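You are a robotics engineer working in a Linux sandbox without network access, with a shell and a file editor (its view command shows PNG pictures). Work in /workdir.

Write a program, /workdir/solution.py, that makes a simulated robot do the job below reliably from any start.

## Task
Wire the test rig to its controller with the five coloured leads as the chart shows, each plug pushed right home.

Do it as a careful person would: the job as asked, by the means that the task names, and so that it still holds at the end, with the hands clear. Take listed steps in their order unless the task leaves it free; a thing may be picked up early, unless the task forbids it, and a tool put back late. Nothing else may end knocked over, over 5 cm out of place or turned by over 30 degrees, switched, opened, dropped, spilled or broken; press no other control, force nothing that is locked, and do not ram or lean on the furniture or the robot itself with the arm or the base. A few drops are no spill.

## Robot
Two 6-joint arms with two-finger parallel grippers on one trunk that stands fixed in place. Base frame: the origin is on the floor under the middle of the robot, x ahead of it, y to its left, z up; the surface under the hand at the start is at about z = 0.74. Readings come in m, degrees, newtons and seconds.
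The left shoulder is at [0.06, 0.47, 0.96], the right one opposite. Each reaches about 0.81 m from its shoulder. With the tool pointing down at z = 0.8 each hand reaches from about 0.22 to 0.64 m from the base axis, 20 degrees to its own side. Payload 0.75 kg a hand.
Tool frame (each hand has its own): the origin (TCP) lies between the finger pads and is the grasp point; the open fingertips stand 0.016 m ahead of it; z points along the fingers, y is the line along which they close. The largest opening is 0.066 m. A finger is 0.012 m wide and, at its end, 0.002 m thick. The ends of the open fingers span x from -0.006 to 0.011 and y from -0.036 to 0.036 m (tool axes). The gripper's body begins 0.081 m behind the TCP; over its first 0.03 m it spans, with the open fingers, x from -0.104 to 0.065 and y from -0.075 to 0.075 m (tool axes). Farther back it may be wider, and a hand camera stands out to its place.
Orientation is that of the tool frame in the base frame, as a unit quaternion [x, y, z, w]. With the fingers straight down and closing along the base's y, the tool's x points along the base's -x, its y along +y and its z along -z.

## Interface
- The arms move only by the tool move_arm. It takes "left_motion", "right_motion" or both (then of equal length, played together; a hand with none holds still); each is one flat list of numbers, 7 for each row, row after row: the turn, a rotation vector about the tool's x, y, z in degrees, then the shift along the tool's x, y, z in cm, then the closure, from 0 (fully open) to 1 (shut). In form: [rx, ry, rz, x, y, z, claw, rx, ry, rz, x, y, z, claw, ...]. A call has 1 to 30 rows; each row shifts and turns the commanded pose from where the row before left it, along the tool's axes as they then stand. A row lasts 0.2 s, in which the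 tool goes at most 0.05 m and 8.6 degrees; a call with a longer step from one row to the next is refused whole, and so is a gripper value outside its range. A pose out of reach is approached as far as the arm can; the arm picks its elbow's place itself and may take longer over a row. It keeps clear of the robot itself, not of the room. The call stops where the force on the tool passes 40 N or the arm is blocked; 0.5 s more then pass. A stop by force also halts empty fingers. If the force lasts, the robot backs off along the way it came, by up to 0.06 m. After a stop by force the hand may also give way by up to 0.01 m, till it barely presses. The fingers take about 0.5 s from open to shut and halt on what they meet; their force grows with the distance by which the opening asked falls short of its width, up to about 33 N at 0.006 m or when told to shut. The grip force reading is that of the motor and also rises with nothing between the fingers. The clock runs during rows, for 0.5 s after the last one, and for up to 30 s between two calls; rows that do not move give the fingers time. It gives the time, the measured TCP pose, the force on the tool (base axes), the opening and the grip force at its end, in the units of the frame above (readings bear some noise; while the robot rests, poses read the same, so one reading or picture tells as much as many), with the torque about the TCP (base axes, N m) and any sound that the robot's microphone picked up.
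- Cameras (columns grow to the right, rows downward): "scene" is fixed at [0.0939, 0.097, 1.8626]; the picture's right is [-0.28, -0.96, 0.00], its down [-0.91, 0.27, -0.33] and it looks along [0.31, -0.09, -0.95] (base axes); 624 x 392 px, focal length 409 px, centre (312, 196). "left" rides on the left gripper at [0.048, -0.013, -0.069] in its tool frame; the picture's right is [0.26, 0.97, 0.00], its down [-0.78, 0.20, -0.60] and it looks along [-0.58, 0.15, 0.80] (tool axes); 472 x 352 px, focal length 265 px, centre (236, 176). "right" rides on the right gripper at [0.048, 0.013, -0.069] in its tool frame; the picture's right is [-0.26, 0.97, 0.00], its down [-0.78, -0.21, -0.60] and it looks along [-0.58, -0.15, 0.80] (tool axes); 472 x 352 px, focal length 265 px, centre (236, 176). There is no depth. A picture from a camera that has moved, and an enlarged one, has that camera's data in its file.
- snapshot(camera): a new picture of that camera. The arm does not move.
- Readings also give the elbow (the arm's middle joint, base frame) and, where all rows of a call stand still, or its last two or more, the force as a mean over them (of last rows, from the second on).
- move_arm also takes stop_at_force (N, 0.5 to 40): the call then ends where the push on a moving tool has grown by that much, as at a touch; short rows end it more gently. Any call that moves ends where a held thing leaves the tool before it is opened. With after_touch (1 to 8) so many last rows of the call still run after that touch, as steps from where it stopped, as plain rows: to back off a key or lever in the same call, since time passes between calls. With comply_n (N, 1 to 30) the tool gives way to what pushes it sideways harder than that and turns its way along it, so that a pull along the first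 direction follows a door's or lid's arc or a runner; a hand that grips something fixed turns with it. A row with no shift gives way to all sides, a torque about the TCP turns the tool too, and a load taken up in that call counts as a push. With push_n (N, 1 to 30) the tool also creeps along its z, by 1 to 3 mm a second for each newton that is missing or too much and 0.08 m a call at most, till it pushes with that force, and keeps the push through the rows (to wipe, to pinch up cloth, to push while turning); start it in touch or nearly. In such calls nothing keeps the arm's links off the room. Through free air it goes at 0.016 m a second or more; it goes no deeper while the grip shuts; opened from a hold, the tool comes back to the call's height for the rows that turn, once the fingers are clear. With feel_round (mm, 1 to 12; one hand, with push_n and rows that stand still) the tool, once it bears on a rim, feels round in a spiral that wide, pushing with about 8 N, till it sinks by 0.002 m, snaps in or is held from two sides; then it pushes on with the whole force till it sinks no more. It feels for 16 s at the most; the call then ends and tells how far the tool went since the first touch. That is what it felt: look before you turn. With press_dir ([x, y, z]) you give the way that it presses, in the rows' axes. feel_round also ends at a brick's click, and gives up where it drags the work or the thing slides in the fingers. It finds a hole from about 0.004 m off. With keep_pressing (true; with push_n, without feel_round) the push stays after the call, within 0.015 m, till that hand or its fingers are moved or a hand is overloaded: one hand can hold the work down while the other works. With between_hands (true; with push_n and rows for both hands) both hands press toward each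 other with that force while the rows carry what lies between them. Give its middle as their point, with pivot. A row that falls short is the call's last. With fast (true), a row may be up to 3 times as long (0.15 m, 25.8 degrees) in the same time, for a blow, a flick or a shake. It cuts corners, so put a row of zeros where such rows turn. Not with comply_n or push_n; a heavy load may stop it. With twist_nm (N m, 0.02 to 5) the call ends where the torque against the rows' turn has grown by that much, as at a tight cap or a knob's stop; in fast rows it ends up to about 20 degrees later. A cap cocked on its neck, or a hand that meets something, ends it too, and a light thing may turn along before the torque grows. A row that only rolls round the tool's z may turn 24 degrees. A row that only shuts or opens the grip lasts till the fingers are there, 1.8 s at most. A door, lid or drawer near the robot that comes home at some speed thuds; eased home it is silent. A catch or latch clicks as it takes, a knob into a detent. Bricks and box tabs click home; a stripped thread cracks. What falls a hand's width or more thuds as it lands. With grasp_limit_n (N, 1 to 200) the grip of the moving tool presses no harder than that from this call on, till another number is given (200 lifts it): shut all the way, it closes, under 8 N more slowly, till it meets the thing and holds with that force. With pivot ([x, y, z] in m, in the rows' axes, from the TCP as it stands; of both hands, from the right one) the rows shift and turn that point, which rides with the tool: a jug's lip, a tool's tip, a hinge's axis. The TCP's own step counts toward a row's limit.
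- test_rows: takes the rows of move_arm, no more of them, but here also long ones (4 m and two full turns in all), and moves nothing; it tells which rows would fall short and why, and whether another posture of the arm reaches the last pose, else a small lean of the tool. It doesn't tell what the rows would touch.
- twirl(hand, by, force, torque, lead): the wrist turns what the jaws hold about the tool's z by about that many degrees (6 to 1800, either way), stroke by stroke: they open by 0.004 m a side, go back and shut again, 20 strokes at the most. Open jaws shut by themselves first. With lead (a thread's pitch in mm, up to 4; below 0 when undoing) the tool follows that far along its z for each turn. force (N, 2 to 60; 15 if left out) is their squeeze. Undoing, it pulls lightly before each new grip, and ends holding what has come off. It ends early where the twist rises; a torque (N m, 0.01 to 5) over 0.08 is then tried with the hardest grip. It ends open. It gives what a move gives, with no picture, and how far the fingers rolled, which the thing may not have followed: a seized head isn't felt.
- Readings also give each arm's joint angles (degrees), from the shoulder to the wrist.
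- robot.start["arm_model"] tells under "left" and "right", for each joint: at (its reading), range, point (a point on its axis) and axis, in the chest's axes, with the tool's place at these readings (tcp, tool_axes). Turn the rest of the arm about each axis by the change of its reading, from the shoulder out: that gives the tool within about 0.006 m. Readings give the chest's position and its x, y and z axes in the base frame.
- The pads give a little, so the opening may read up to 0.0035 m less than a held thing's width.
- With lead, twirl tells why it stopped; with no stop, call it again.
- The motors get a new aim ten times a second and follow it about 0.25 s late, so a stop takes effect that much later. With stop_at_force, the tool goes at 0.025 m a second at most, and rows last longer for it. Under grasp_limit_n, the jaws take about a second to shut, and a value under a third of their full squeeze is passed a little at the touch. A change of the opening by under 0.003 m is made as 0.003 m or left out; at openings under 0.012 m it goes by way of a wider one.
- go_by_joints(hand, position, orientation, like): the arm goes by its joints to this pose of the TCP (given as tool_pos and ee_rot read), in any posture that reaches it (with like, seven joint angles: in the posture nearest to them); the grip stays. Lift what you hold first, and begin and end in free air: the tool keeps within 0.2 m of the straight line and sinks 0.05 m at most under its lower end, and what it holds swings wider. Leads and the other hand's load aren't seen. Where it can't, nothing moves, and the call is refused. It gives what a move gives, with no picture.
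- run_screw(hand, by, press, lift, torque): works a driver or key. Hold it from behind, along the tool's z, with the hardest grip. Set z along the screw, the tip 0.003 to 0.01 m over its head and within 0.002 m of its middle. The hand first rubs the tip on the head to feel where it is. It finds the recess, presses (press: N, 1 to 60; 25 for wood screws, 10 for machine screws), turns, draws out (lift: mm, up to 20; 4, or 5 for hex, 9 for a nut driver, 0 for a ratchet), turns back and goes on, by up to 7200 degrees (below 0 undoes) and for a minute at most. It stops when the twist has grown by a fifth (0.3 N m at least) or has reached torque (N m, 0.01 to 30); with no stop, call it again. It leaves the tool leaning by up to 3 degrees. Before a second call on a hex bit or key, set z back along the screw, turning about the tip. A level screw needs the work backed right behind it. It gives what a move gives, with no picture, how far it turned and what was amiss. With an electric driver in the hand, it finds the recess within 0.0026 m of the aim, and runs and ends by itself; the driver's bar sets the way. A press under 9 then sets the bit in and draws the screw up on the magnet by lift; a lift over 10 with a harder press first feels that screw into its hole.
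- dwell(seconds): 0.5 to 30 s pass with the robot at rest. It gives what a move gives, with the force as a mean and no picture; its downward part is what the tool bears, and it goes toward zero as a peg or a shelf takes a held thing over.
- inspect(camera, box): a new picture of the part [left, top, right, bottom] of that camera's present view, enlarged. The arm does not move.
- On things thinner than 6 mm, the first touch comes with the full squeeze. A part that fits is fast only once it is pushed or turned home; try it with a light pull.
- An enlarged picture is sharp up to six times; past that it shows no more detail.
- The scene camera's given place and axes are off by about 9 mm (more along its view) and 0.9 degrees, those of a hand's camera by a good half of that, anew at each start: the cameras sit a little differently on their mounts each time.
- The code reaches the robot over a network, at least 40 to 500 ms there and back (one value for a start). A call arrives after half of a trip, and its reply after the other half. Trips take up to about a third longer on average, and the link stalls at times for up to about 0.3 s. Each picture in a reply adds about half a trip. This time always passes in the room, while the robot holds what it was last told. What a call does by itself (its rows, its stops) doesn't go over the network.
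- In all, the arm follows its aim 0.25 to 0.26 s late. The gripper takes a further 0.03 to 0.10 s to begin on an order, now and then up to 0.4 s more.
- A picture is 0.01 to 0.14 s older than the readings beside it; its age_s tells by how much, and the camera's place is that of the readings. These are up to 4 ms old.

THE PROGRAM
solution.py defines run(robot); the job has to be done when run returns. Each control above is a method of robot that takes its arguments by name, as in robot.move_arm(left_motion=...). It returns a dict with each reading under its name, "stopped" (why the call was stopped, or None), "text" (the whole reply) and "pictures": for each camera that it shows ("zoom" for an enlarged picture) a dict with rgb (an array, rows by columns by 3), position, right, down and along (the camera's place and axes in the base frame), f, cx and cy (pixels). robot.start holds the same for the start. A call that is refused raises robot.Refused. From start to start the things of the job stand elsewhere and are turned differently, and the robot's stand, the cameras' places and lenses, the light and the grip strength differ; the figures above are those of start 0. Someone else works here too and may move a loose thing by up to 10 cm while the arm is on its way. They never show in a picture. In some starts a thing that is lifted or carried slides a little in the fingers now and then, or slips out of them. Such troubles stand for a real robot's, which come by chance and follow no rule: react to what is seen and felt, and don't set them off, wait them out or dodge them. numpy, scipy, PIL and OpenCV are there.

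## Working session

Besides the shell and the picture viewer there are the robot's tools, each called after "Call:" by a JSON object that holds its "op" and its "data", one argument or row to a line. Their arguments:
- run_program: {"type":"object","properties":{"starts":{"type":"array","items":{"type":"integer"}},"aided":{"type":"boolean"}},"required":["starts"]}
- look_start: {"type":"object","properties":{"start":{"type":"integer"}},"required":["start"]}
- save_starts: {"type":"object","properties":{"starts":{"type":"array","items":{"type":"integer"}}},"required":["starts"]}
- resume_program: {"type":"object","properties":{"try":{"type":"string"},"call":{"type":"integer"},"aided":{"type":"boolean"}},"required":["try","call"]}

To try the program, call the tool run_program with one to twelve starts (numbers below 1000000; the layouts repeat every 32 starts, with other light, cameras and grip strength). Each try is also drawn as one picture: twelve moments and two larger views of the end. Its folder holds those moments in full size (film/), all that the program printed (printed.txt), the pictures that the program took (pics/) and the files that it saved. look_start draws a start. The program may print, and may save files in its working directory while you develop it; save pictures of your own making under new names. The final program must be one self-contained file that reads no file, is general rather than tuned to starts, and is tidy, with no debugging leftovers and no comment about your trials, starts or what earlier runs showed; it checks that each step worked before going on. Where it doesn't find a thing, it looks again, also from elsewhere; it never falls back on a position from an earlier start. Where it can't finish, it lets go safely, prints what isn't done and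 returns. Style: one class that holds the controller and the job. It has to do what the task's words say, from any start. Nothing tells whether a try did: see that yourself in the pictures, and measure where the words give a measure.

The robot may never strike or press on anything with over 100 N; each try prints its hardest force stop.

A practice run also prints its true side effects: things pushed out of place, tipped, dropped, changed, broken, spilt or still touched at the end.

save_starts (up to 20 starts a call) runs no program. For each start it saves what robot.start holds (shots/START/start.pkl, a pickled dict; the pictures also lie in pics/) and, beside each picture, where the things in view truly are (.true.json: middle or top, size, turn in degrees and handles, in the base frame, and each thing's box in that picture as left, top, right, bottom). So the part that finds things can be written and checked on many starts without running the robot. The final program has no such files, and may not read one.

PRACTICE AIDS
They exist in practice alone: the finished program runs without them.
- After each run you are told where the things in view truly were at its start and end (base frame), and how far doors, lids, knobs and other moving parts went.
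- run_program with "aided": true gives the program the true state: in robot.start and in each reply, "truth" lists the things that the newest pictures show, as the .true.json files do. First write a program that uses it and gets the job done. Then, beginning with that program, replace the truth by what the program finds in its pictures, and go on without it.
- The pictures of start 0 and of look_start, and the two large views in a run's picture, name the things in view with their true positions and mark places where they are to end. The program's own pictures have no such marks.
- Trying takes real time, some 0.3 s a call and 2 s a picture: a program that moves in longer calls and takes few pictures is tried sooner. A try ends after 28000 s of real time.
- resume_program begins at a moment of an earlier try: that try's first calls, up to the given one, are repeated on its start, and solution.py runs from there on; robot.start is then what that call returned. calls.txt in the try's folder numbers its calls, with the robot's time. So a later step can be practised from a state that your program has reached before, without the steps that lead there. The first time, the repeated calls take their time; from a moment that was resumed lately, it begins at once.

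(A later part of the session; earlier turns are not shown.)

```bash
cd /workdir && wc -l src/*.py && cat src/a_head.py src/b_arm.py
```

```text
  135 src/a_head.py
  179 src/b_arm.py
  188 src/c_see.py
  142 src/d_find.py
   62 src/e_job.py
  549 src/f_job.py
 1255 total
"""Wire the test rig to its controller with the five coloured leads.

The scene camera shows where the boxes and the loose plugs lie.  Each hand
camera is calibrated on its own fingers and then measures plugs and sockets by
fitting their outlines.  The left hand serves the rig, the right hand the
controller.  Lengths are in metres; poses are 4 x 4 matrices in the base frame.
"""
from itertools import product
from types import SimpleNamespace

import cv2
import numpy as np
from scipy.optimize import least_squares
from scipy.spatial.transform import Rotation

TABLE = 0.74
SIDE = {"left": 1.0, "right": -1.0}
OTHER = {"left": "right", "right": "left"}
JOINTS = [0, 1, 3, 4, 5, 6]
# Where the full turn begins within which each joint's angle is counted; the wrist never goes the long way round.
WINDOWS = np.radians([-180, -180, -180, -180, -180, -125])
# The angle by which a joint trails its command, and how it grows for each metre of reach.
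FRICTION = np.radians([0.15, 0.4, 0.33, 0, 0.18, 0])
FRICTION_PER_REACH = np.radians([0, 1.15, 0, 0, 0, 0])
# The joints' stiffness in N m per radian.
STIFFNESS = np.array([150.0, 105.0, 225.0, 80.0, 90.0, 20.0])
MOST_SAG = np.array([0.02] * 3 + [0.05] * 3)

# A plug's frame: origin in the middle of its front face, x along the pin.
PLUG_RADIUS, PLUG_BODY, PLUG_LENGTH = 0.0074, 0.0275, 0.041
PIN = {"red": 0.014, "black": 0.014, "yellow": 0.009, "green": 0.009, "blue": 0.009}
# What a lying plug looks like from above: ranges in mm along and across it from its body's middle,
# and how much its colour there speaks for it.  They are the body, the cord, and the table around them.
PLUG_PATTERN = (((-14, 14), (-9, 6.5), 1.0), ((-36, -17), (-9, 2), 0.3), ((-22, 22), (10.5, 15), -1.2),
                ((-36, -24), (5.5, 10), -0.4), ((20, 34), (-9, 6), -0.6))
CHART = {"red": (0, 0), "black": (1, 1), "yellow": (2, 3), "green": (3, 4), "blue": (4, 2)}

# A box's frame: origin in the middle of its front bottom edge, x into the box.
RIG = dict(name="rig", width=0.39, depth=0.17, height=0.085, socket_height=0.05,
           sockets=(0.155, 0.09, 0.0, -0.075, -0.15), machinery=(0.04, 0.21))
CONTROLLER = dict(name="controller", width=0.34, depth=0.16, height=0.125, socket_height=0.05,
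                  sockets=(0.13, 0.07, -0.01, -0.07, -0.13), machinery=(0.14, 0.3))
BOX_SPACING = 0.421
DISC_RADIUS = 0.0115

# Corners of a finger in the tool frame, y counted outward from its pad.
TIP_BACK, TIP_OUTER, TIP_FRONT = (0.008, 0, 0.016), (0.008, 0.0019, 0.016), (-0.0018, 0, 0.016)
RIDGE_BACK, RIDGE_FRONT = (0.014, 0.015, -0.014), (-0.0127, 0.003, -0.014)
KNUCKLE = ((0.02, 0.028, -0.044), (0.03, 0.006, -0.044), (-0.0236, 0.006, -0.044),
           (0.026, 0.03, -0.06), (0.026, 0.007, -0.06), (-0.02, 0.007, -0.06))
HEEL = (0.011, 0.0019, 0.016)
FULL_OPENING = 0.066
# Edges of the gripper's rail, housing and camera, as x, half width and z.
BODY = ((-0.025, 0.076, -0.078), (0.025, 0.076, -0.078), (-0.025, 0.076, -0.1), (0.025, 0.076, -0.1),
        (-0.104, 0.04, -0.1), (-0.113, 0.04, -0.123), (-0.06, 0.04, -0.09), (0.066, 0.035, -0.06))

# The robot keeps its hands out of the space behind this x and below this z.
TRUNK = (0.172, 0.93)

TILT = 25.0
# How far behind a plug's face the fingers may take it, with the openings that they then read.
ON_BODY, ON_SLEEVE = (0.0135, 0.0165), (0.002, 0.009)
FIRM_PLACE = 0.016
GRIP_PLACES = {FIRM_PLACE: ON_BODY, 0.008: ON_BODY, 0.024: ON_BODY, 0.043: ON_SLEEVE}
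PUSHES = (2, 6, 9, 12, 14, 16, 18, 20, 22)
HOME_GAP = 0.0022


def frame(position=(0, 0, 0), rotation=None):
    pose = np.eye(4)
    pose[:3, 3] = position
    if rotation is not None:
        pose[:3, :3] = rotation
    return pose


def turn(axes, *degrees):
    """The pose turned about its own axes, one after the other."""
    angles = degrees if len(degrees) > 1 else degrees[0]
    return frame(rotation=Rotation.from_euler(axes.upper(), angles, degrees=True).as_matrix())


def carry(pose, points):
    return np.asarray(points) @ pose[:3, :3].T + pose[:3, 3]


def gap(goal, pose):
    """Shift and rotation vector, in base axes, that take pose to goal."""
    spin = Rotation.from_matrix(goal[:3, :3] @ pose[:3, :3].T).as_rotvec()
    return np.r_[goal[:3, 3] - pose[:3, 3], spin]


def nudge(pose, change):
    """The inverse of gap."""
    spin = Rotation.from_rotvec(change[3:]).as_matrix()
    return frame(pose[:3, 3] + change[:3], spin @ pose[:3, :3])


def is_close(goal, pose, distance, degrees):
    way = gap(goal, pose)
    return norm(way[:3]) < distance and norm(way[3:]) < np.radians(degrees)


def heading(pose):
    return np.degrees(np.arctan2(pose[1, 0], pose[0, 0]))


def attitude(tilt, roll=0.0):
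    """The tool's axes in the frame of a plug that it holds from above."""
    return turn("xy", roll, 180.0 - tilt)


def hovering(tool):
    """The pose from which the hand camera looks at what the tool is to grip."""
    return tool @ frame((0.025, 0, -0.085))


inverse = np.linalg.inv
norm = np.linalg.norm


class Wiring:
    def __init__(self, robot):
        self.robot = robot
        self.state = robot.start
        self.arms = {hand: self.describe_arm(hand) for hand in SIDE}
        self.boxes = {"left": SimpleNamespace(**RIG, surveyed=False),
                      "right": SimpleNamespace(**CONTROLLER, surveyed=False)}
        self.scene = self.view_of(robot.start["pictures"]["scene"])
        # How far each plug that is in its socket stands out, by hand and colour.
        self.plugged = {}
        self.table = None
        self.troubles = []
        self.shunned = []

    def describe_arm(self, hand):
        start = self.robot.start
        model = {key: np.array(value) for key, value in start["arm_model"][hand].items()}
        chest = frame(start["chest position"], np.transpose(start["chest axes"]))
        axes = model["axis"][JOINTS] @ chest[:3, :3].T
        picture = self.view_of(start["pictures"][hand])
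        reading = self.reading(hand)
        return SimpleNamespace(
            axes=axes / norm(axes, axis=1)[:, None], points=carry(chest, model["point"][JOINTS]),
            rest=np.radians(model["at"][JOINTS]), limits=np.radians(model["range"][JOINTS]), tool=reading,
            offsets=np.zeros(6), aim=reading, lead=np.zeros(6), sag=np.zeros(6), claw=0.0, load=None,
            lens=picture, mount=inverse(reading) @ picture.pose)

    def reading(self, hand):
        rotation = Rotation.from_quat(self.state[hand + "_ee_rot"]).as_matrix()
        return frame(self.state[hand + "_tool_pos"], rotation)

    def pose(self, hand):
        """The tool's true pose: its reading, corrected for the joints' offsets."""
        return self.correction(hand, self.joints(hand), self.arms[hand].offsets) @ self.reading(hand)

    def correction(self, hand, angles, offsets):
        return self.forward(hand, angles + offsets)[0] @ inverse(self.forward(hand, angles)[0])

    def opening(self, hand):
        return self.state[hand + "_opening"]

    def joints(self, hand):
        return np.radians(self.state[hand + "_joint angles"])[JOINTS]

    def forward(self, hand, angles):
        """The tool's pose and Jacobian at these joint angles."""
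        arm, link, lines = self.arms[hand], np.eye(4), []
        spins = Rotation.from_rotvec(arm.axes * (angles - arm.rest)[:, None]).as_matrix()
        for axis, point, spin in zip(arm.axes, arm.points, spins):
            lines.append((link[:3, :3] @ axis, carry(link, point)))
            link = link @ frame(point - spin @ point, spin)
        tool = link @ arm.tool
        axes, points = np.swapaxes(lines, 0, 1)
        return tool, np.hstack([np.cross(axes, tool[:3, 3] - points), axes]).T

    def solve(self, hand, pose, angles):
        """Joint angles near the given ones that reach the pose, or None."""
        for _ in range(30):
            tool, jacobian = self.forward(hand, angles)
            miss = gap(pose, tool)
            if np.abs(miss).max() < 3e-5:
                return angles
            step = np.linalg.solve(jacobian.T @ jacobian + 1e-6 * np.eye(6), jacobian.T @ miss)
            angles = angles + step * min(1.0, 0.4 / np.abs(step).max())
        return None

    def posture(self, hand, pose, near=None):
        """Joint readings that reach a true pose, or None.

        A short way from the readings given as near, the arm keeps its posture;
        elsewhere it takes the one whose wrist is not flipped.
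        """
        arm = self.arms[hand]
        if near is not None and is_close(pose, self.forward(hand, near + arm.offsets)[0], 0.06, 25):
            angles = self.solve(hand, pose, near + arm.offsets)
            if angles is not None:
                return angles - arm.offsets
        angles = self.solve(hand, pose, arm.rest)
        if angles is None:
            return None
        if angles[4] < 0:
            angles = angles * (1, 1, 1, 1, -1, 1) + np.radians([0, 0, 0, 180, 0, 180])
        return (angles - arm.offsets - WINDOWS) % (2 * np.pi) + WINDOWS

    def spare_reach(self, hand, pose):
        """How many degrees the joints stay off their ends and singularities at this pose."""
        angles, limits = self.posture(hand, pose), self.arms[hand].limits
        if angles is None:
            return -90.0
        spare = np.degrees(np.minimum(angles - limits[:, 0], limits[:, 1] - angles).min())
        return min(spare, (np.degrees(angles[2]) - 25) / 2, np.degrees(angles[4]) - 4)

    def aims_between(self, hand, start, end, count, push):
        """Commands that take the tool straight between two postures, the wrist turning evenly.

        Each joint's command leads it by what its friction and its share of the push take.
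        """
        arm, aims, last = self.arms[hand], [], start
        first, final = (self.forward(hand, angles)[0][:3, 3] for angles in (start, end))
        for share in np.arange(1, count + 1) / count:
            angles, point = start + share * (end - start), first + share * (final - first)
            for _ in range(4):
                tool, jacobian = self.forward(hand, angles)
                angles[:3] += np.linalg.solve(jacobian[:3, :3], point - tool[:3, 3])
            step, give, last = (angles - last) * count, 0.0, angles
            if push is not None:
                step = np.linalg.lstsq(jacobian, np.r_[push / norm(push), 0, 0, 0], rcond=0.01)[0]
                give = jacobian.T @ np.r_[push, np.cross(0.012 * tool[:3, 2], push)] / STIFFNESS
            friction = FRICTION + FRICTION_PER_REACH * norm((point - arm.points[1])[:2])
            arm.lead = np.where(np.abs(step) > 0.001, np.sign(step) * friction, arm.lead)
            aims.append(nudge(tool, arm.sag + jacobian @ (arm.lead + give)))
        return aims

    def rows_to(self, hand, aims, stride):
        """Rows that take the commanded pose through these poses."""
        arm, rows = self.arms[hand], []
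        for aim in aims:
            whole = gap(aim, arm.aim)
            count = max(1, int(np.ceil(max(norm(whole[:3]) / stride, norm(whole[3:]) / 0.145))))
            for _ in range(count):
                back = arm.aim[:3, :3].T / count
                row = [*np.degrees(back @ whole[3:]), *(100 * back @ whole[:3]), arm.claw]
                arm.aim = nudge(arm.aim, whole / count)
                rows.append([float(value) for value in row])
        return rows

    def play(self, rows):
        """Send rows to one or both hands; returns why they were stopped, or None."""
        length = max(map(len, rows.values()))
        for first in range(0, length, 30):
            motions = {hand + "_motion": sum(own[first:first + 30], []) for hand, own in rows.items()}
            self.state = self.robot.move_arm(**motions)
            if self.state["stopped"]:
                for hand in rows:
                    self.arms[hand].aim, self.arms[hand].lead = self.reading(hand), np.zeros(6)
                return self.state["stopped"]
        return None

    def still(self, hand):
        return [0.0] * 6 + [self.arms[hand].claw]

    def drive(self, ways, stride=0.04, push=None):
        """Take each hand through its poses, in step; returns why they were stopped, or None."""
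        starts, rows, legs = {}, {hand: [] for hand in ways}, []
        for hand, poses in ways.items():
            arm, angles = self.arms[hand], self.joints(hand)
            if push is None:
                sag = gap(arm.aim, self.reading(hand)) - self.forward(hand, angles)[1] @ arm.lead
                arm.sag = np.clip(sag, -MOST_SAG, MOST_SAG)
            starts[hand] = self.posture(hand, self.pose(hand), angles)
        for poses in zip(*ways.values()):
            ends = {hand: self.posture(hand, pose, starts[hand]) for hand, pose in zip(ways, poses)}
            if any(angles is None for angles in (*starts.values(), *ends.values())):
                return "a pose is out of reach"
            ends = {hand: np.clip(ends[hand], *(self.arms[hand].limits + (0.04, -0.04)).T) for hand in ways}
            legs.append({hand: (starts[hand], ends[hand]) for hand in ways})
            starts = ends
        for leg in legs:
            count = max(self.steps(hand, *leg[hand], stride) for hand in ways)
            for hand in ways:
                aims = self.aims_between(hand, *leg[hand], count, push)
                rows[hand] += self.rows_to(hand, aims, min(1.5 * stride, 0.049))
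            length = max(map(len, rows.values())) + (count > 3 and leg is legs[-1])
            for hand, own in rows.items():
                own += [self.still(hand)] * (length - len(own))
        return self.play(rows)

    def steps(self, hand, start, end, stride):
        way = gap(self.forward(hand, end)[0], self.forward(hand, start)[0])
        return 1 + int(max(norm(way[:3]) / stride, norm(way[3:]) / 0.125, np.abs(end - start).max() / 0.16))

    def move_hands(self, ways, stride=0.04):
        stopped = self.drive(ways, stride)
        if stopped:
            raise RuntimeError(stopped)

    def move(self, hand, *poses, stride=0.04):
        self.move_hands({hand: poses}, stride)

    def settle(self, hand, goal, within, tries):
        """Work the tool onto the goal."""
        for _ in range(tries):
            if not is_close(goal, self.pose(hand), within, 1.0):
                self.move(hand, goal, stride=0.012)

    def set_claw(self, hand, opening):
        """Set the opening that the fingers take during the next move."""
        self.arms[hand].claw = float(np.clip(1 - opening / FULL_OPENING, 0, 1))

    def set_opening(self, hand, opening):
        self.set_claw(hand, opening)
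        self.play({hand: [self.still(hand)]})
```

```bash
cd /workdir && cat src/c_see.py src/d_find.py
```

```text
    # -------------------------------------------------------------- pictures

    @staticmethod
    def view_of(picture):
        """A picture with its camera, coloured so that the table and panels read 1, 1, 1."""
        axes = np.column_stack([picture["right"], picture["down"], picture["along"]])
        rgb = picture["rgb"].astype(np.float32) + 1
        pixels = rgb[::4, ::4].reshape(-1, 3)
        pale = pixels[pixels.min(axis=1) > 0.55 * pixels.max(axis=1)]
        level = pale.mean(axis=1)
        white = np.median(pale[level > 0.65 * np.percentile(level, 90)], axis=0)
        return SimpleNamespace(
            rgb=cv2.GaussianBlur(rgb / white, (0, 0), 0.7), hidden=np.zeros(rgb.shape[:2], np.uint8),
            pose=frame(picture["position"], Rotation.from_matrix(axes).as_matrix()),
            focal=picture["f"], centre=np.array([picture["cx"], picture["cy"]]),
            size=np.array(rgb.shape[1::-1]))

    def look(self, camera, at=None):
        """A new picture, enlarged to just take in the given points if there are any."""
        arm = self.arms.get(camera)
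        lens = SimpleNamespace(**vars(arm.lens if arm else self.scene))
        if arm:
            lens.pose = self.pose(camera) @ arm.mount
        if at is None:
            reply, name = self.robot.snapshot(camera=camera), camera
        else:
            pixels = np.clip(self.project(lens, at), 0, lens.size)
            half = lens.size * np.clip((np.ptp(pixels, axis=0) / lens.size).max(), 0.2, 1) / 2
            middle = np.clip((pixels.min(axis=0) + pixels.max(axis=0)) / 2, half, lens.size - half)
            box = [int(round(value)) for value in (*(middle - half), *(middle + half))]
            reply, name = self.robot.inspect(camera=camera, box=box), "zoom"
        self.state = {**self.state, **reply}
        view = self.view_of(reply["pictures"][name])
        view.pose = self.pose(camera) @ arm.mount if arm else lens.pose
        if arm:
            self.hide_fingers(view, self.pose(camera), self.opening(camera))
        return view

    @staticmethod
    def project(view, points):
        local = carry(inverse(view.pose), points)
        return view.centre + view.focal * local[..., :2] / np.maximum(local[..., 2:], 1e-3)

    @staticmethod
    def sample(image, pixels, outside=np.nan):
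        grid = np.clip(pixels - 0.5, -9, 9999).astype(np.float32).reshape(len(pixels), -1, 2)
        values = cv2.remap(image, grid, None, cv2.INTER_LINEAR, borderValue=(outside,) * 4)
        return values.reshape(pixels.shape[:-1] + image.shape[2:])

    def hide(self, view, corners, margin=0.0):
        """Mark a convex solid as something that the picture cannot see past."""
        hull = cv2.convexHull(np.clip(self.project(view, corners), -9999, 9999).astype(np.int32))
        cv2.fillConvexPoly(view.hidden, hull, 1)
        cv2.polylines(view.hidden, [hull], True, 1, 1 + int(2 * margin * view.focal))

    @staticmethod
    def finger(corners, side, opening):
        return (np.array(corners) + (0, opening / 2, 0)) * (1, side, 1)

    def hide_fingers(self, view, tool, opening):
        for side in (-1, 1):
            corners = self.finger((TIP_BACK, TIP_OUTER, TIP_FRONT, *KNUCKLE), side, opening)
            self.hide(view, carry(tool, corners), margin=0.007)

    def flatten(self, view, points):
        """The picture's colours at a grid of points; NaN where it does not show them."""
        pixels = self.project(view, points)
        rgb = self.sample(view.rgb, pixels)
        rgb[self.sample(view.hidden, pixels, 1) > 0] = np.nan
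        return rgb

    @staticmethod
    def is_colour(rgb, colour):
        red, green, blue = np.moveaxis(np.log(rgb + 0.05), -1, 0)
        if colour == "black":
            return (rgb.max(axis=-1) < 0.55) & (np.ptp([red, green, blue], axis=0) < 0.45)
        if colour == "red":
            return (red - green > 0.55) & (green - blue < 0.3)
        if colour == "yellow":
            return (green - blue > 0.45) & (red - green > -0.1)
        if colour == "green":
            return (green - red > 0.4) & (green - blue > 0.12)
        return (blue - red > 0.65) & (blue - green > 0.35)

    @staticmethod
    def strength(view, colour):
        """An image that is high on this colour and low on the table and the panels."""
        weights = {"red": (1, -0.5, -0.5), "yellow": (0.5, 0.5, -1), "green": (-1, 1, 0),
                   "blue": (-0.7, -0.3, 1), "black": (-0.2, -0.5, -0.3)}
        return view.rgb @ np.float32(weights[colour])

    def fit(self, view, image, outline, prior, spread, start=None, reach=0.03, contrast=0.03):
        """Fit a thing's outline to the edges where the image falls off.

        outline(pose) gives short segments in the thing's frame, clockwise in the
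        picture.  spread is how far the pose may be off the prior, along (m) and
        about (degrees) its own axes; reach is the angle within which edges are
        sought at first.  Returns the pose and, for each segment, whether an edge
        lies on it (1), none does (0) or it is out of sight (NaN).
        """
        pose = prior if start is None else start
        stiffness = 1 / np.r_[spread[:3], np.radians(spread[3:])] ** 2
        noise = 0.25 + view.focal / 2000
        for radius in np.geomspace(max(reach * view.focal, 4 * noise), 4 * noise, 6):
            segments = outline(pose)
            points = segments.mean(axis=1)
            ends = self.project(view, carry(pose, segments))
            along = ends[:, 1] - ends[:, 0]
            normals = along[:, ::-1] * (1, -1) / (norm(along, axis=1)[:, None] + 1e-9)
            pixels = self.project(view, carry(pose, points))
            edges, found, seen = self.find_edges(view, image, pixels, normals, radius, contrast)
            for _ in range(3):
                local = carry(inverse(view.pose) @ pose, points)
                misses = np.sum((self.project(view, carry(pose, points)) - edges) * normals, axis=1)
                slope = np.c_[normals, -np.sum(normals * local[:, :2], axis=1) / local[:, 2]]
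                slope = (slope * view.focal / local[:, 2:]) @ view.pose[:3, :3].T @ pose[:3, :3]
                jacobian = np.c_[slope, np.cross(points, slope)]
                weights = found / (1 + (3 * misses / radius) ** 2) / (radius / 2) ** 2
                drift = (gap(pose, prior).reshape(2, 3) @ pose[:3, :3]).ravel()
                step = np.linalg.solve((jacobian.T * weights) @ jacobian + np.diag(stiffness),
                                       -jacobian.T @ (weights * misses) - stiffness * drift)
                pose = nudge(pose, (step.reshape(2, 3) @ pose[:3, :3].T).ravel())
        return pose, np.where(seen, found & (np.abs(misses) < 2.5 * noise), np.nan)

    def find_edges(self, view, image, pixels, normals, radius, contrast):
        """The steepest fall of the image along each normal, within the radius."""
        offsets = np.arange(-np.ceil(radius) - 1.5, np.ceil(radius) + 2, 0.5)
        lines = pixels[:, None] + offsets[:, None] * normals[:, None]
        profile = self.sample(image, lines)
        profile[self.sample(view.hidden, lines, 1) > 0] = np.nan
        fall = np.nan_to_num(profile[:, :-4] - profile[:, 4:])
        offsets = offsets[2:-2]
        best = 1 + np.argmax((fall * np.exp(-0.5 * (offsets / radius) ** 2))[:, 1:-1], axis=1)
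        before, peak, after = (fall[np.arange(len(fall)), best + k] for k in (-1, 0, 1))
        fine = np.clip((before - after) / np.minimum(2 * (before + after - 2 * peak), -1e-6), -1, 1)
        edges = pixels + (offsets[best] + fine / 2)[:, None] * normals
        middle = profile.shape[1] // 2
        seen = ~np.isnan(profile[:, middle - 4:middle + 5]).any(axis=1)
        return edges, (peak > contrast) & (before != 0) & (after != 0), seen

    def best_fit(self, view, image, outline, prior, spread, shifts, **options):
        """The fit with the most edges, from starts shifted along the prior's axes."""
        fits = [self.fit(view, image, outline, prior, spread, prior @ frame(shift), **options)
                for shift in shifts]
        return max(fits, key=lambda fit: np.nansum(fit[1]))

    @staticmethod
    def split(start, end, count):
        points = np.linspace(start, end, count + 1)
        return np.stack([points[:-1], points[1:]], axis=1)

    @staticmethod
    def ring(x, radius, count):
        """Points round the x axis, clockwise when seen along it."""
        angles = (np.arange(count) + 0.5) * 2 * np.pi / count
        return np.c_[np.full(count, x), radius * np.cos(angles), radius * np.sin(angles)]

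    def circle(self, centre, radius, count):
        points = self.ring(0.0, radius / np.cos(np.pi / count), count) + centre
        return np.stack([points, np.roll(points, -1, axis=0)], axis=1)

    def plug_solids(self):
        corner = 1 / np.cos(np.pi / 8)
        body = [(0.0, PLUG_RADIUS), (-PLUG_BODY, PLUG_RADIUS), (-PLUG_BODY - 0.003, 0.005)]
        sleeve = [(-PLUG_BODY - 0.003, 0.0045), (-PLUG_LENGTH, 0.0028)]
        return (np.vstack([self.ring(x, radius * corner, 8) for x, radius in body]),
                np.vstack([self.ring(x, radius, 16) for x, radius in sleeve]))

    def plug_outline(self, view):
        solids = self.plug_solids()

        def outline(pose):
            pixels = [self.project(view, carry(pose, solid)).astype(np.float32) for solid in solids]
            hulls = [cv2.convexHull(own, returnPoints=False)[:, 0] for own in pixels]
            segments = []
            for own, other in ((0, 1), (1, 0)):
                for a, b in zip(hulls[own], np.roll(hulls[own], -1)):
                    if max(solids[own][[a, b], 0]) < -PLUG_LENGTH + 0.001:
                        continue
                    count = int(norm(pixels[own][a] - pixels[own][b]) / view.focal / 0.011 + 0.5)
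                    pieces = self.split(solids[own][a], solids[own][b], count)
                    middles = self.split(pixels[own][a], pixels[own][b], count).mean(axis=1)
                    cover = pixels[other][hulls[other]]
                    segments += [piece for piece, middle in zip(pieces, middles.tolist())
                                 if cv2.pointPolygonTest(cover, middle, True) < -1]
            return np.array(segments or np.zeros((1, 2, 3)))
        return outline

    # --------------------------------------------------------------- finding

    def calibrate_camera(self, hand, view):
        """Find the hand camera's true place on the gripper from its open fingers; returns whether it did."""
        segments = []
        for side in (-1, 1):
            back, outer, front, ridge_back, ridge_front = self.finger(
                (TIP_BACK, TIP_OUTER, TIP_FRONT, RIDGE_BACK, RIDGE_FRONT), side, self.opening(hand))
            lines = [self.split(outer, ridge_back, 20)[1:], self.split(front, back, 10)[2:-2],
                     self.split(ridge_front, front, 20)[:-1]]
            segments.append(np.vstack(lines)[:, ::side])
        segments = np.vstack(segments)
        view.hidden[:] = 0
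        shifts = np.mgrid[-2:3, -2:3, -2:3].reshape(3, -1).T * 0.006
        tool, hits = self.best_fit(view, self.strength(view, "black"), lambda pose: segments,
                                   self.pose(hand), [0.008] * 3 + [0.3] * 3,
                                   shifts[norm(shifts, axis=1) < 0.0125], reach=0.06)
        if np.nanmean(hits) < 0.75:
            return False
        self.arms[hand].mount = inverse(tool) @ view.pose
        return True

    @staticmethod
    def table_grid(x_range, y_range, height, cell):
        x, y = np.meshgrid(np.arange(*x_range, cell), np.arange(*y_range, cell), indexing="ij")
        return np.stack([x, y, np.full_like(x, height)], axis=-1)

    @staticmethod
    def blobs(mask, width, bridge=1):
        """The parts of a mask that are at least so many cells wide, largest first."""
        mask = mask.astype(np.uint8)
        for kind, size in ((cv2.MORPH_CLOSE, bridge), (cv2.MORPH_OPEN, width)):
            mask = cv2.morphologyEx(mask, kind, cv2.getStructuringElement(cv2.MORPH_ELLIPSE, (size, size)))
        count, labels, stats, _ = cv2.connectedComponentsWithStats(mask)
        return [labels == k for k in sorted(range(1, count), key=lambda k: -stats[k, 4])]

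    def find_boxes(self, view):
        """Place the controller by its teal lid, and the rig roughly beside it; returns whether it did."""
        box, cell = self.boxes["right"], 0.002
        grid = self.table_grid((0.3, 0.95), (-0.7, 0.7), TABLE + box.height, cell)
        red, green, blue = np.moveaxis(self.flatten(view, grid), -1, 0)
        teal = (blue > 1.35 * red) & (green > 1.2 * red) & (green < 0.7)
        for lid in self.blobs(teal, 15, bridge=9)[:3]:
            points = grid[lid][:, :2]
            far = [points[points[:, 1] == y, 0].max() for y in np.unique(points[:, 1])]
            across = np.unique(points[:, 1])
            if not (0.9 < np.ptp(across) / box.width < 1.2 and 0.85 < lid.sum() * cell ** 2 / box.width / box.depth < 1.3):
                continue
            yaw = -np.degrees(np.arctan(np.polyfit(across[25:-25], far[25:-25], 1)[0]))
            local = points @ turn("z", yaw)[:2, :2]
            low, high = np.percentile(local, [1, 99], axis=0)
            # The box's teal flank shows on the side toward the camera, so the other side counts.
            seen_from_left = view.pose[1, 3] > points[:, 1].mean()
            middle = low[1] + 0.49 * box.width if seen_from_left else high[1] - 0.49 * box.width
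            box.pose = turn("z", yaw) @ frame((high[0] - 0.99 * box.depth, middle, TABLE))
            self.boxes["left"].pose = box.pose @ frame((0, BOX_SPACING, 0))
            return True
        return False

    def socket(self, hand, index):
        box = self.boxes[hand]
        return box.pose @ frame((0, box.sockets[index], box.socket_height))

    def discs_in(self, view, plane):
        """Where dark discs of a socket's size show near a plane's y axis, in its frame."""
        y, z = np.meshgrid(np.arange(-0.2, 0.2, 0.001), np.arange(-0.06, 0.06, 0.001), indexing="ij")
        grid = np.stack([0 * y, y, z], axis=-1)
        grey = np.log(self.flatten(view, carry(plane, grid))[..., 1] + 0.1)
        inner, outer = ([np.roll(grey, step, axis=(0, 1))
                         for step in np.round(self.ring(0, radius, 16)[:, 1:]).astype(int)]
                        for radius in (7.5, 15))
        rims = np.sort(np.nan_to_num(np.subtract(outer, inner)), axis=0)[3]
        return [grid[blob].mean(axis=0) for blob in self.blobs(rims > 0.08, 3)]

    def fit_panel(self, hand, view, index, spread):
        """A socket's pose, from the outlines of all the sockets in the picture."""
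        box, prior = self.boxes[hand], self.socket(hand, index)
        centres = np.array([(0, y - box.sockets[index], 0) for y in box.sockets])
        segments = np.vstack([self.circle(centre, DISC_RADIUS, 32) for centre in centres])
        discs = self.discs_in(view, prior)
        shifts = [disc - centre for disc in discs for centre in centres if norm(disc - centre) < 2 * spread]
        if not shifts:
            return None
        sketch = np.zeros(view.hidden.shape, np.float32)
        for disc in discs:
            rim = carry(prior, self.ring(0, DISC_RADIUS, 24) + disc)
            cv2.fillConvexPoly(sketch, self.project(view, rim).astype(np.int32), 1.0)
        spreads, fits = [spread] * 3 + [4] * 3, []
        for shift in shifts:
            pose = prior @ frame(shift)
            for image, reach in ((cv2.blur(sketch, (3, 3)), 0.08), (self.strength(view, "black"), 0.012)):
                pose, hits = self.fit(view, image, lambda pose: segments, prior, spreads, pose, reach)
            fits.append((pose, hits))
        pose, hits = max(fits, key=lambda fit: np.nansum(fit[1]))
        counts = np.nansum(hits.reshape(len(centres), -1), axis=1)
        if np.sum(counts > 12) < 3 or np.nanmean(hits) < 0.85:
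            return None
        # The red socket tells the row's sockets from one another.
        rgb = self.flatten(view, carry(pose, [self.ring(0, 0.007, 12) + centre for centre in centres]))
        reds = np.sum(rgb[..., 0] > 1.35 * rgb[..., 1], axis=1) > 3
        if reds[1:].any() or not (reds[0] or box.surveyed and counts[0] < 20):
            return None
        return pose

    def on_free_table(self, view, grid):
        """Where the picture shows the table top in front of and beside the boxes."""
        mask = SimpleNamespace(**{**vars(view), "hidden": np.zeros_like(view.hidden)})
        for box in self.boxes.values():
            corners = [(x, y * box.width / 2, z) for x in (0.004, box.depth + 0.1) for y in (-1, 1)
                       for z in (0, box.height)]
            self.hide(mask, carry(box.pose, corners))
        return self.sample(mask.hidden, self.project(view, grid), 1) == 0

    def plugs_in(self, rgb, grid, colour):
        """Poses of the plugs of this colour in a picture flattened onto the table, best first."""
        unsure = np.isnan(rgb[..., 0]) | self.shows_others(rgb, colour, "black")
        image = cv2.blur(np.where(unsure, 0.25, self.is_colour(rgb, colour)).astype(np.float32), (3, 3))[::2, ::2]
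        cells = np.moveaxis(np.mgrid[-19:20, -19:20, :1], 0, -1)[:, :, 0] * 2.0
        yaws, scores = np.arange(0, 360, 7.5), []
        for yaw in yaws:
            x, y, _ = np.moveaxis(carry(turn("z", -yaw), cells), -1, 0)
            kernel = 0
            for (back, front), (inner, outer), weight in PLUG_PATTERN:
                part = np.clip(np.minimum(x - back, front - x) / 2 + 0.5, 0, 1)
                part *= np.clip(np.minimum(np.abs(y) - inner, outer - np.abs(y)) / 2 + 0.5, 0, 1)
                kernel = kernel + weight * part / part.sum()
            scores.append(cv2.filter2D(image, -1, kernel.astype(np.float32), borderType=cv2.BORDER_REPLICATE))
        best, plugs = np.max(scores, axis=0), []
        while best.max() > 0.72 and len(plugs) < 5:
            row, column = np.unravel_index(best.argmax(), best.shape)
            yaw = yaws[np.argmax([score[row, column] for score in scores])]
            plugs.append(frame(grid[2 * row, 2 * column]) @ turn("z", yaw) @ frame((0.015, 0, 0)))
            cv2.circle(best, (int(column), int(row)), 14, 0, -1)
        return plugs

    def shows_others(self, rgb, *colours):
        return np.any([self.is_colour(rgb, other) for other in PIN if other not in colours], axis=0)

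    def at(self, image, grid, points, outside):
        """Values of an image of the table at these points."""
        return self.sample(image, (points - grid[0, 0])[..., 1::-1] / 0.001 + 0.5, outside)
```

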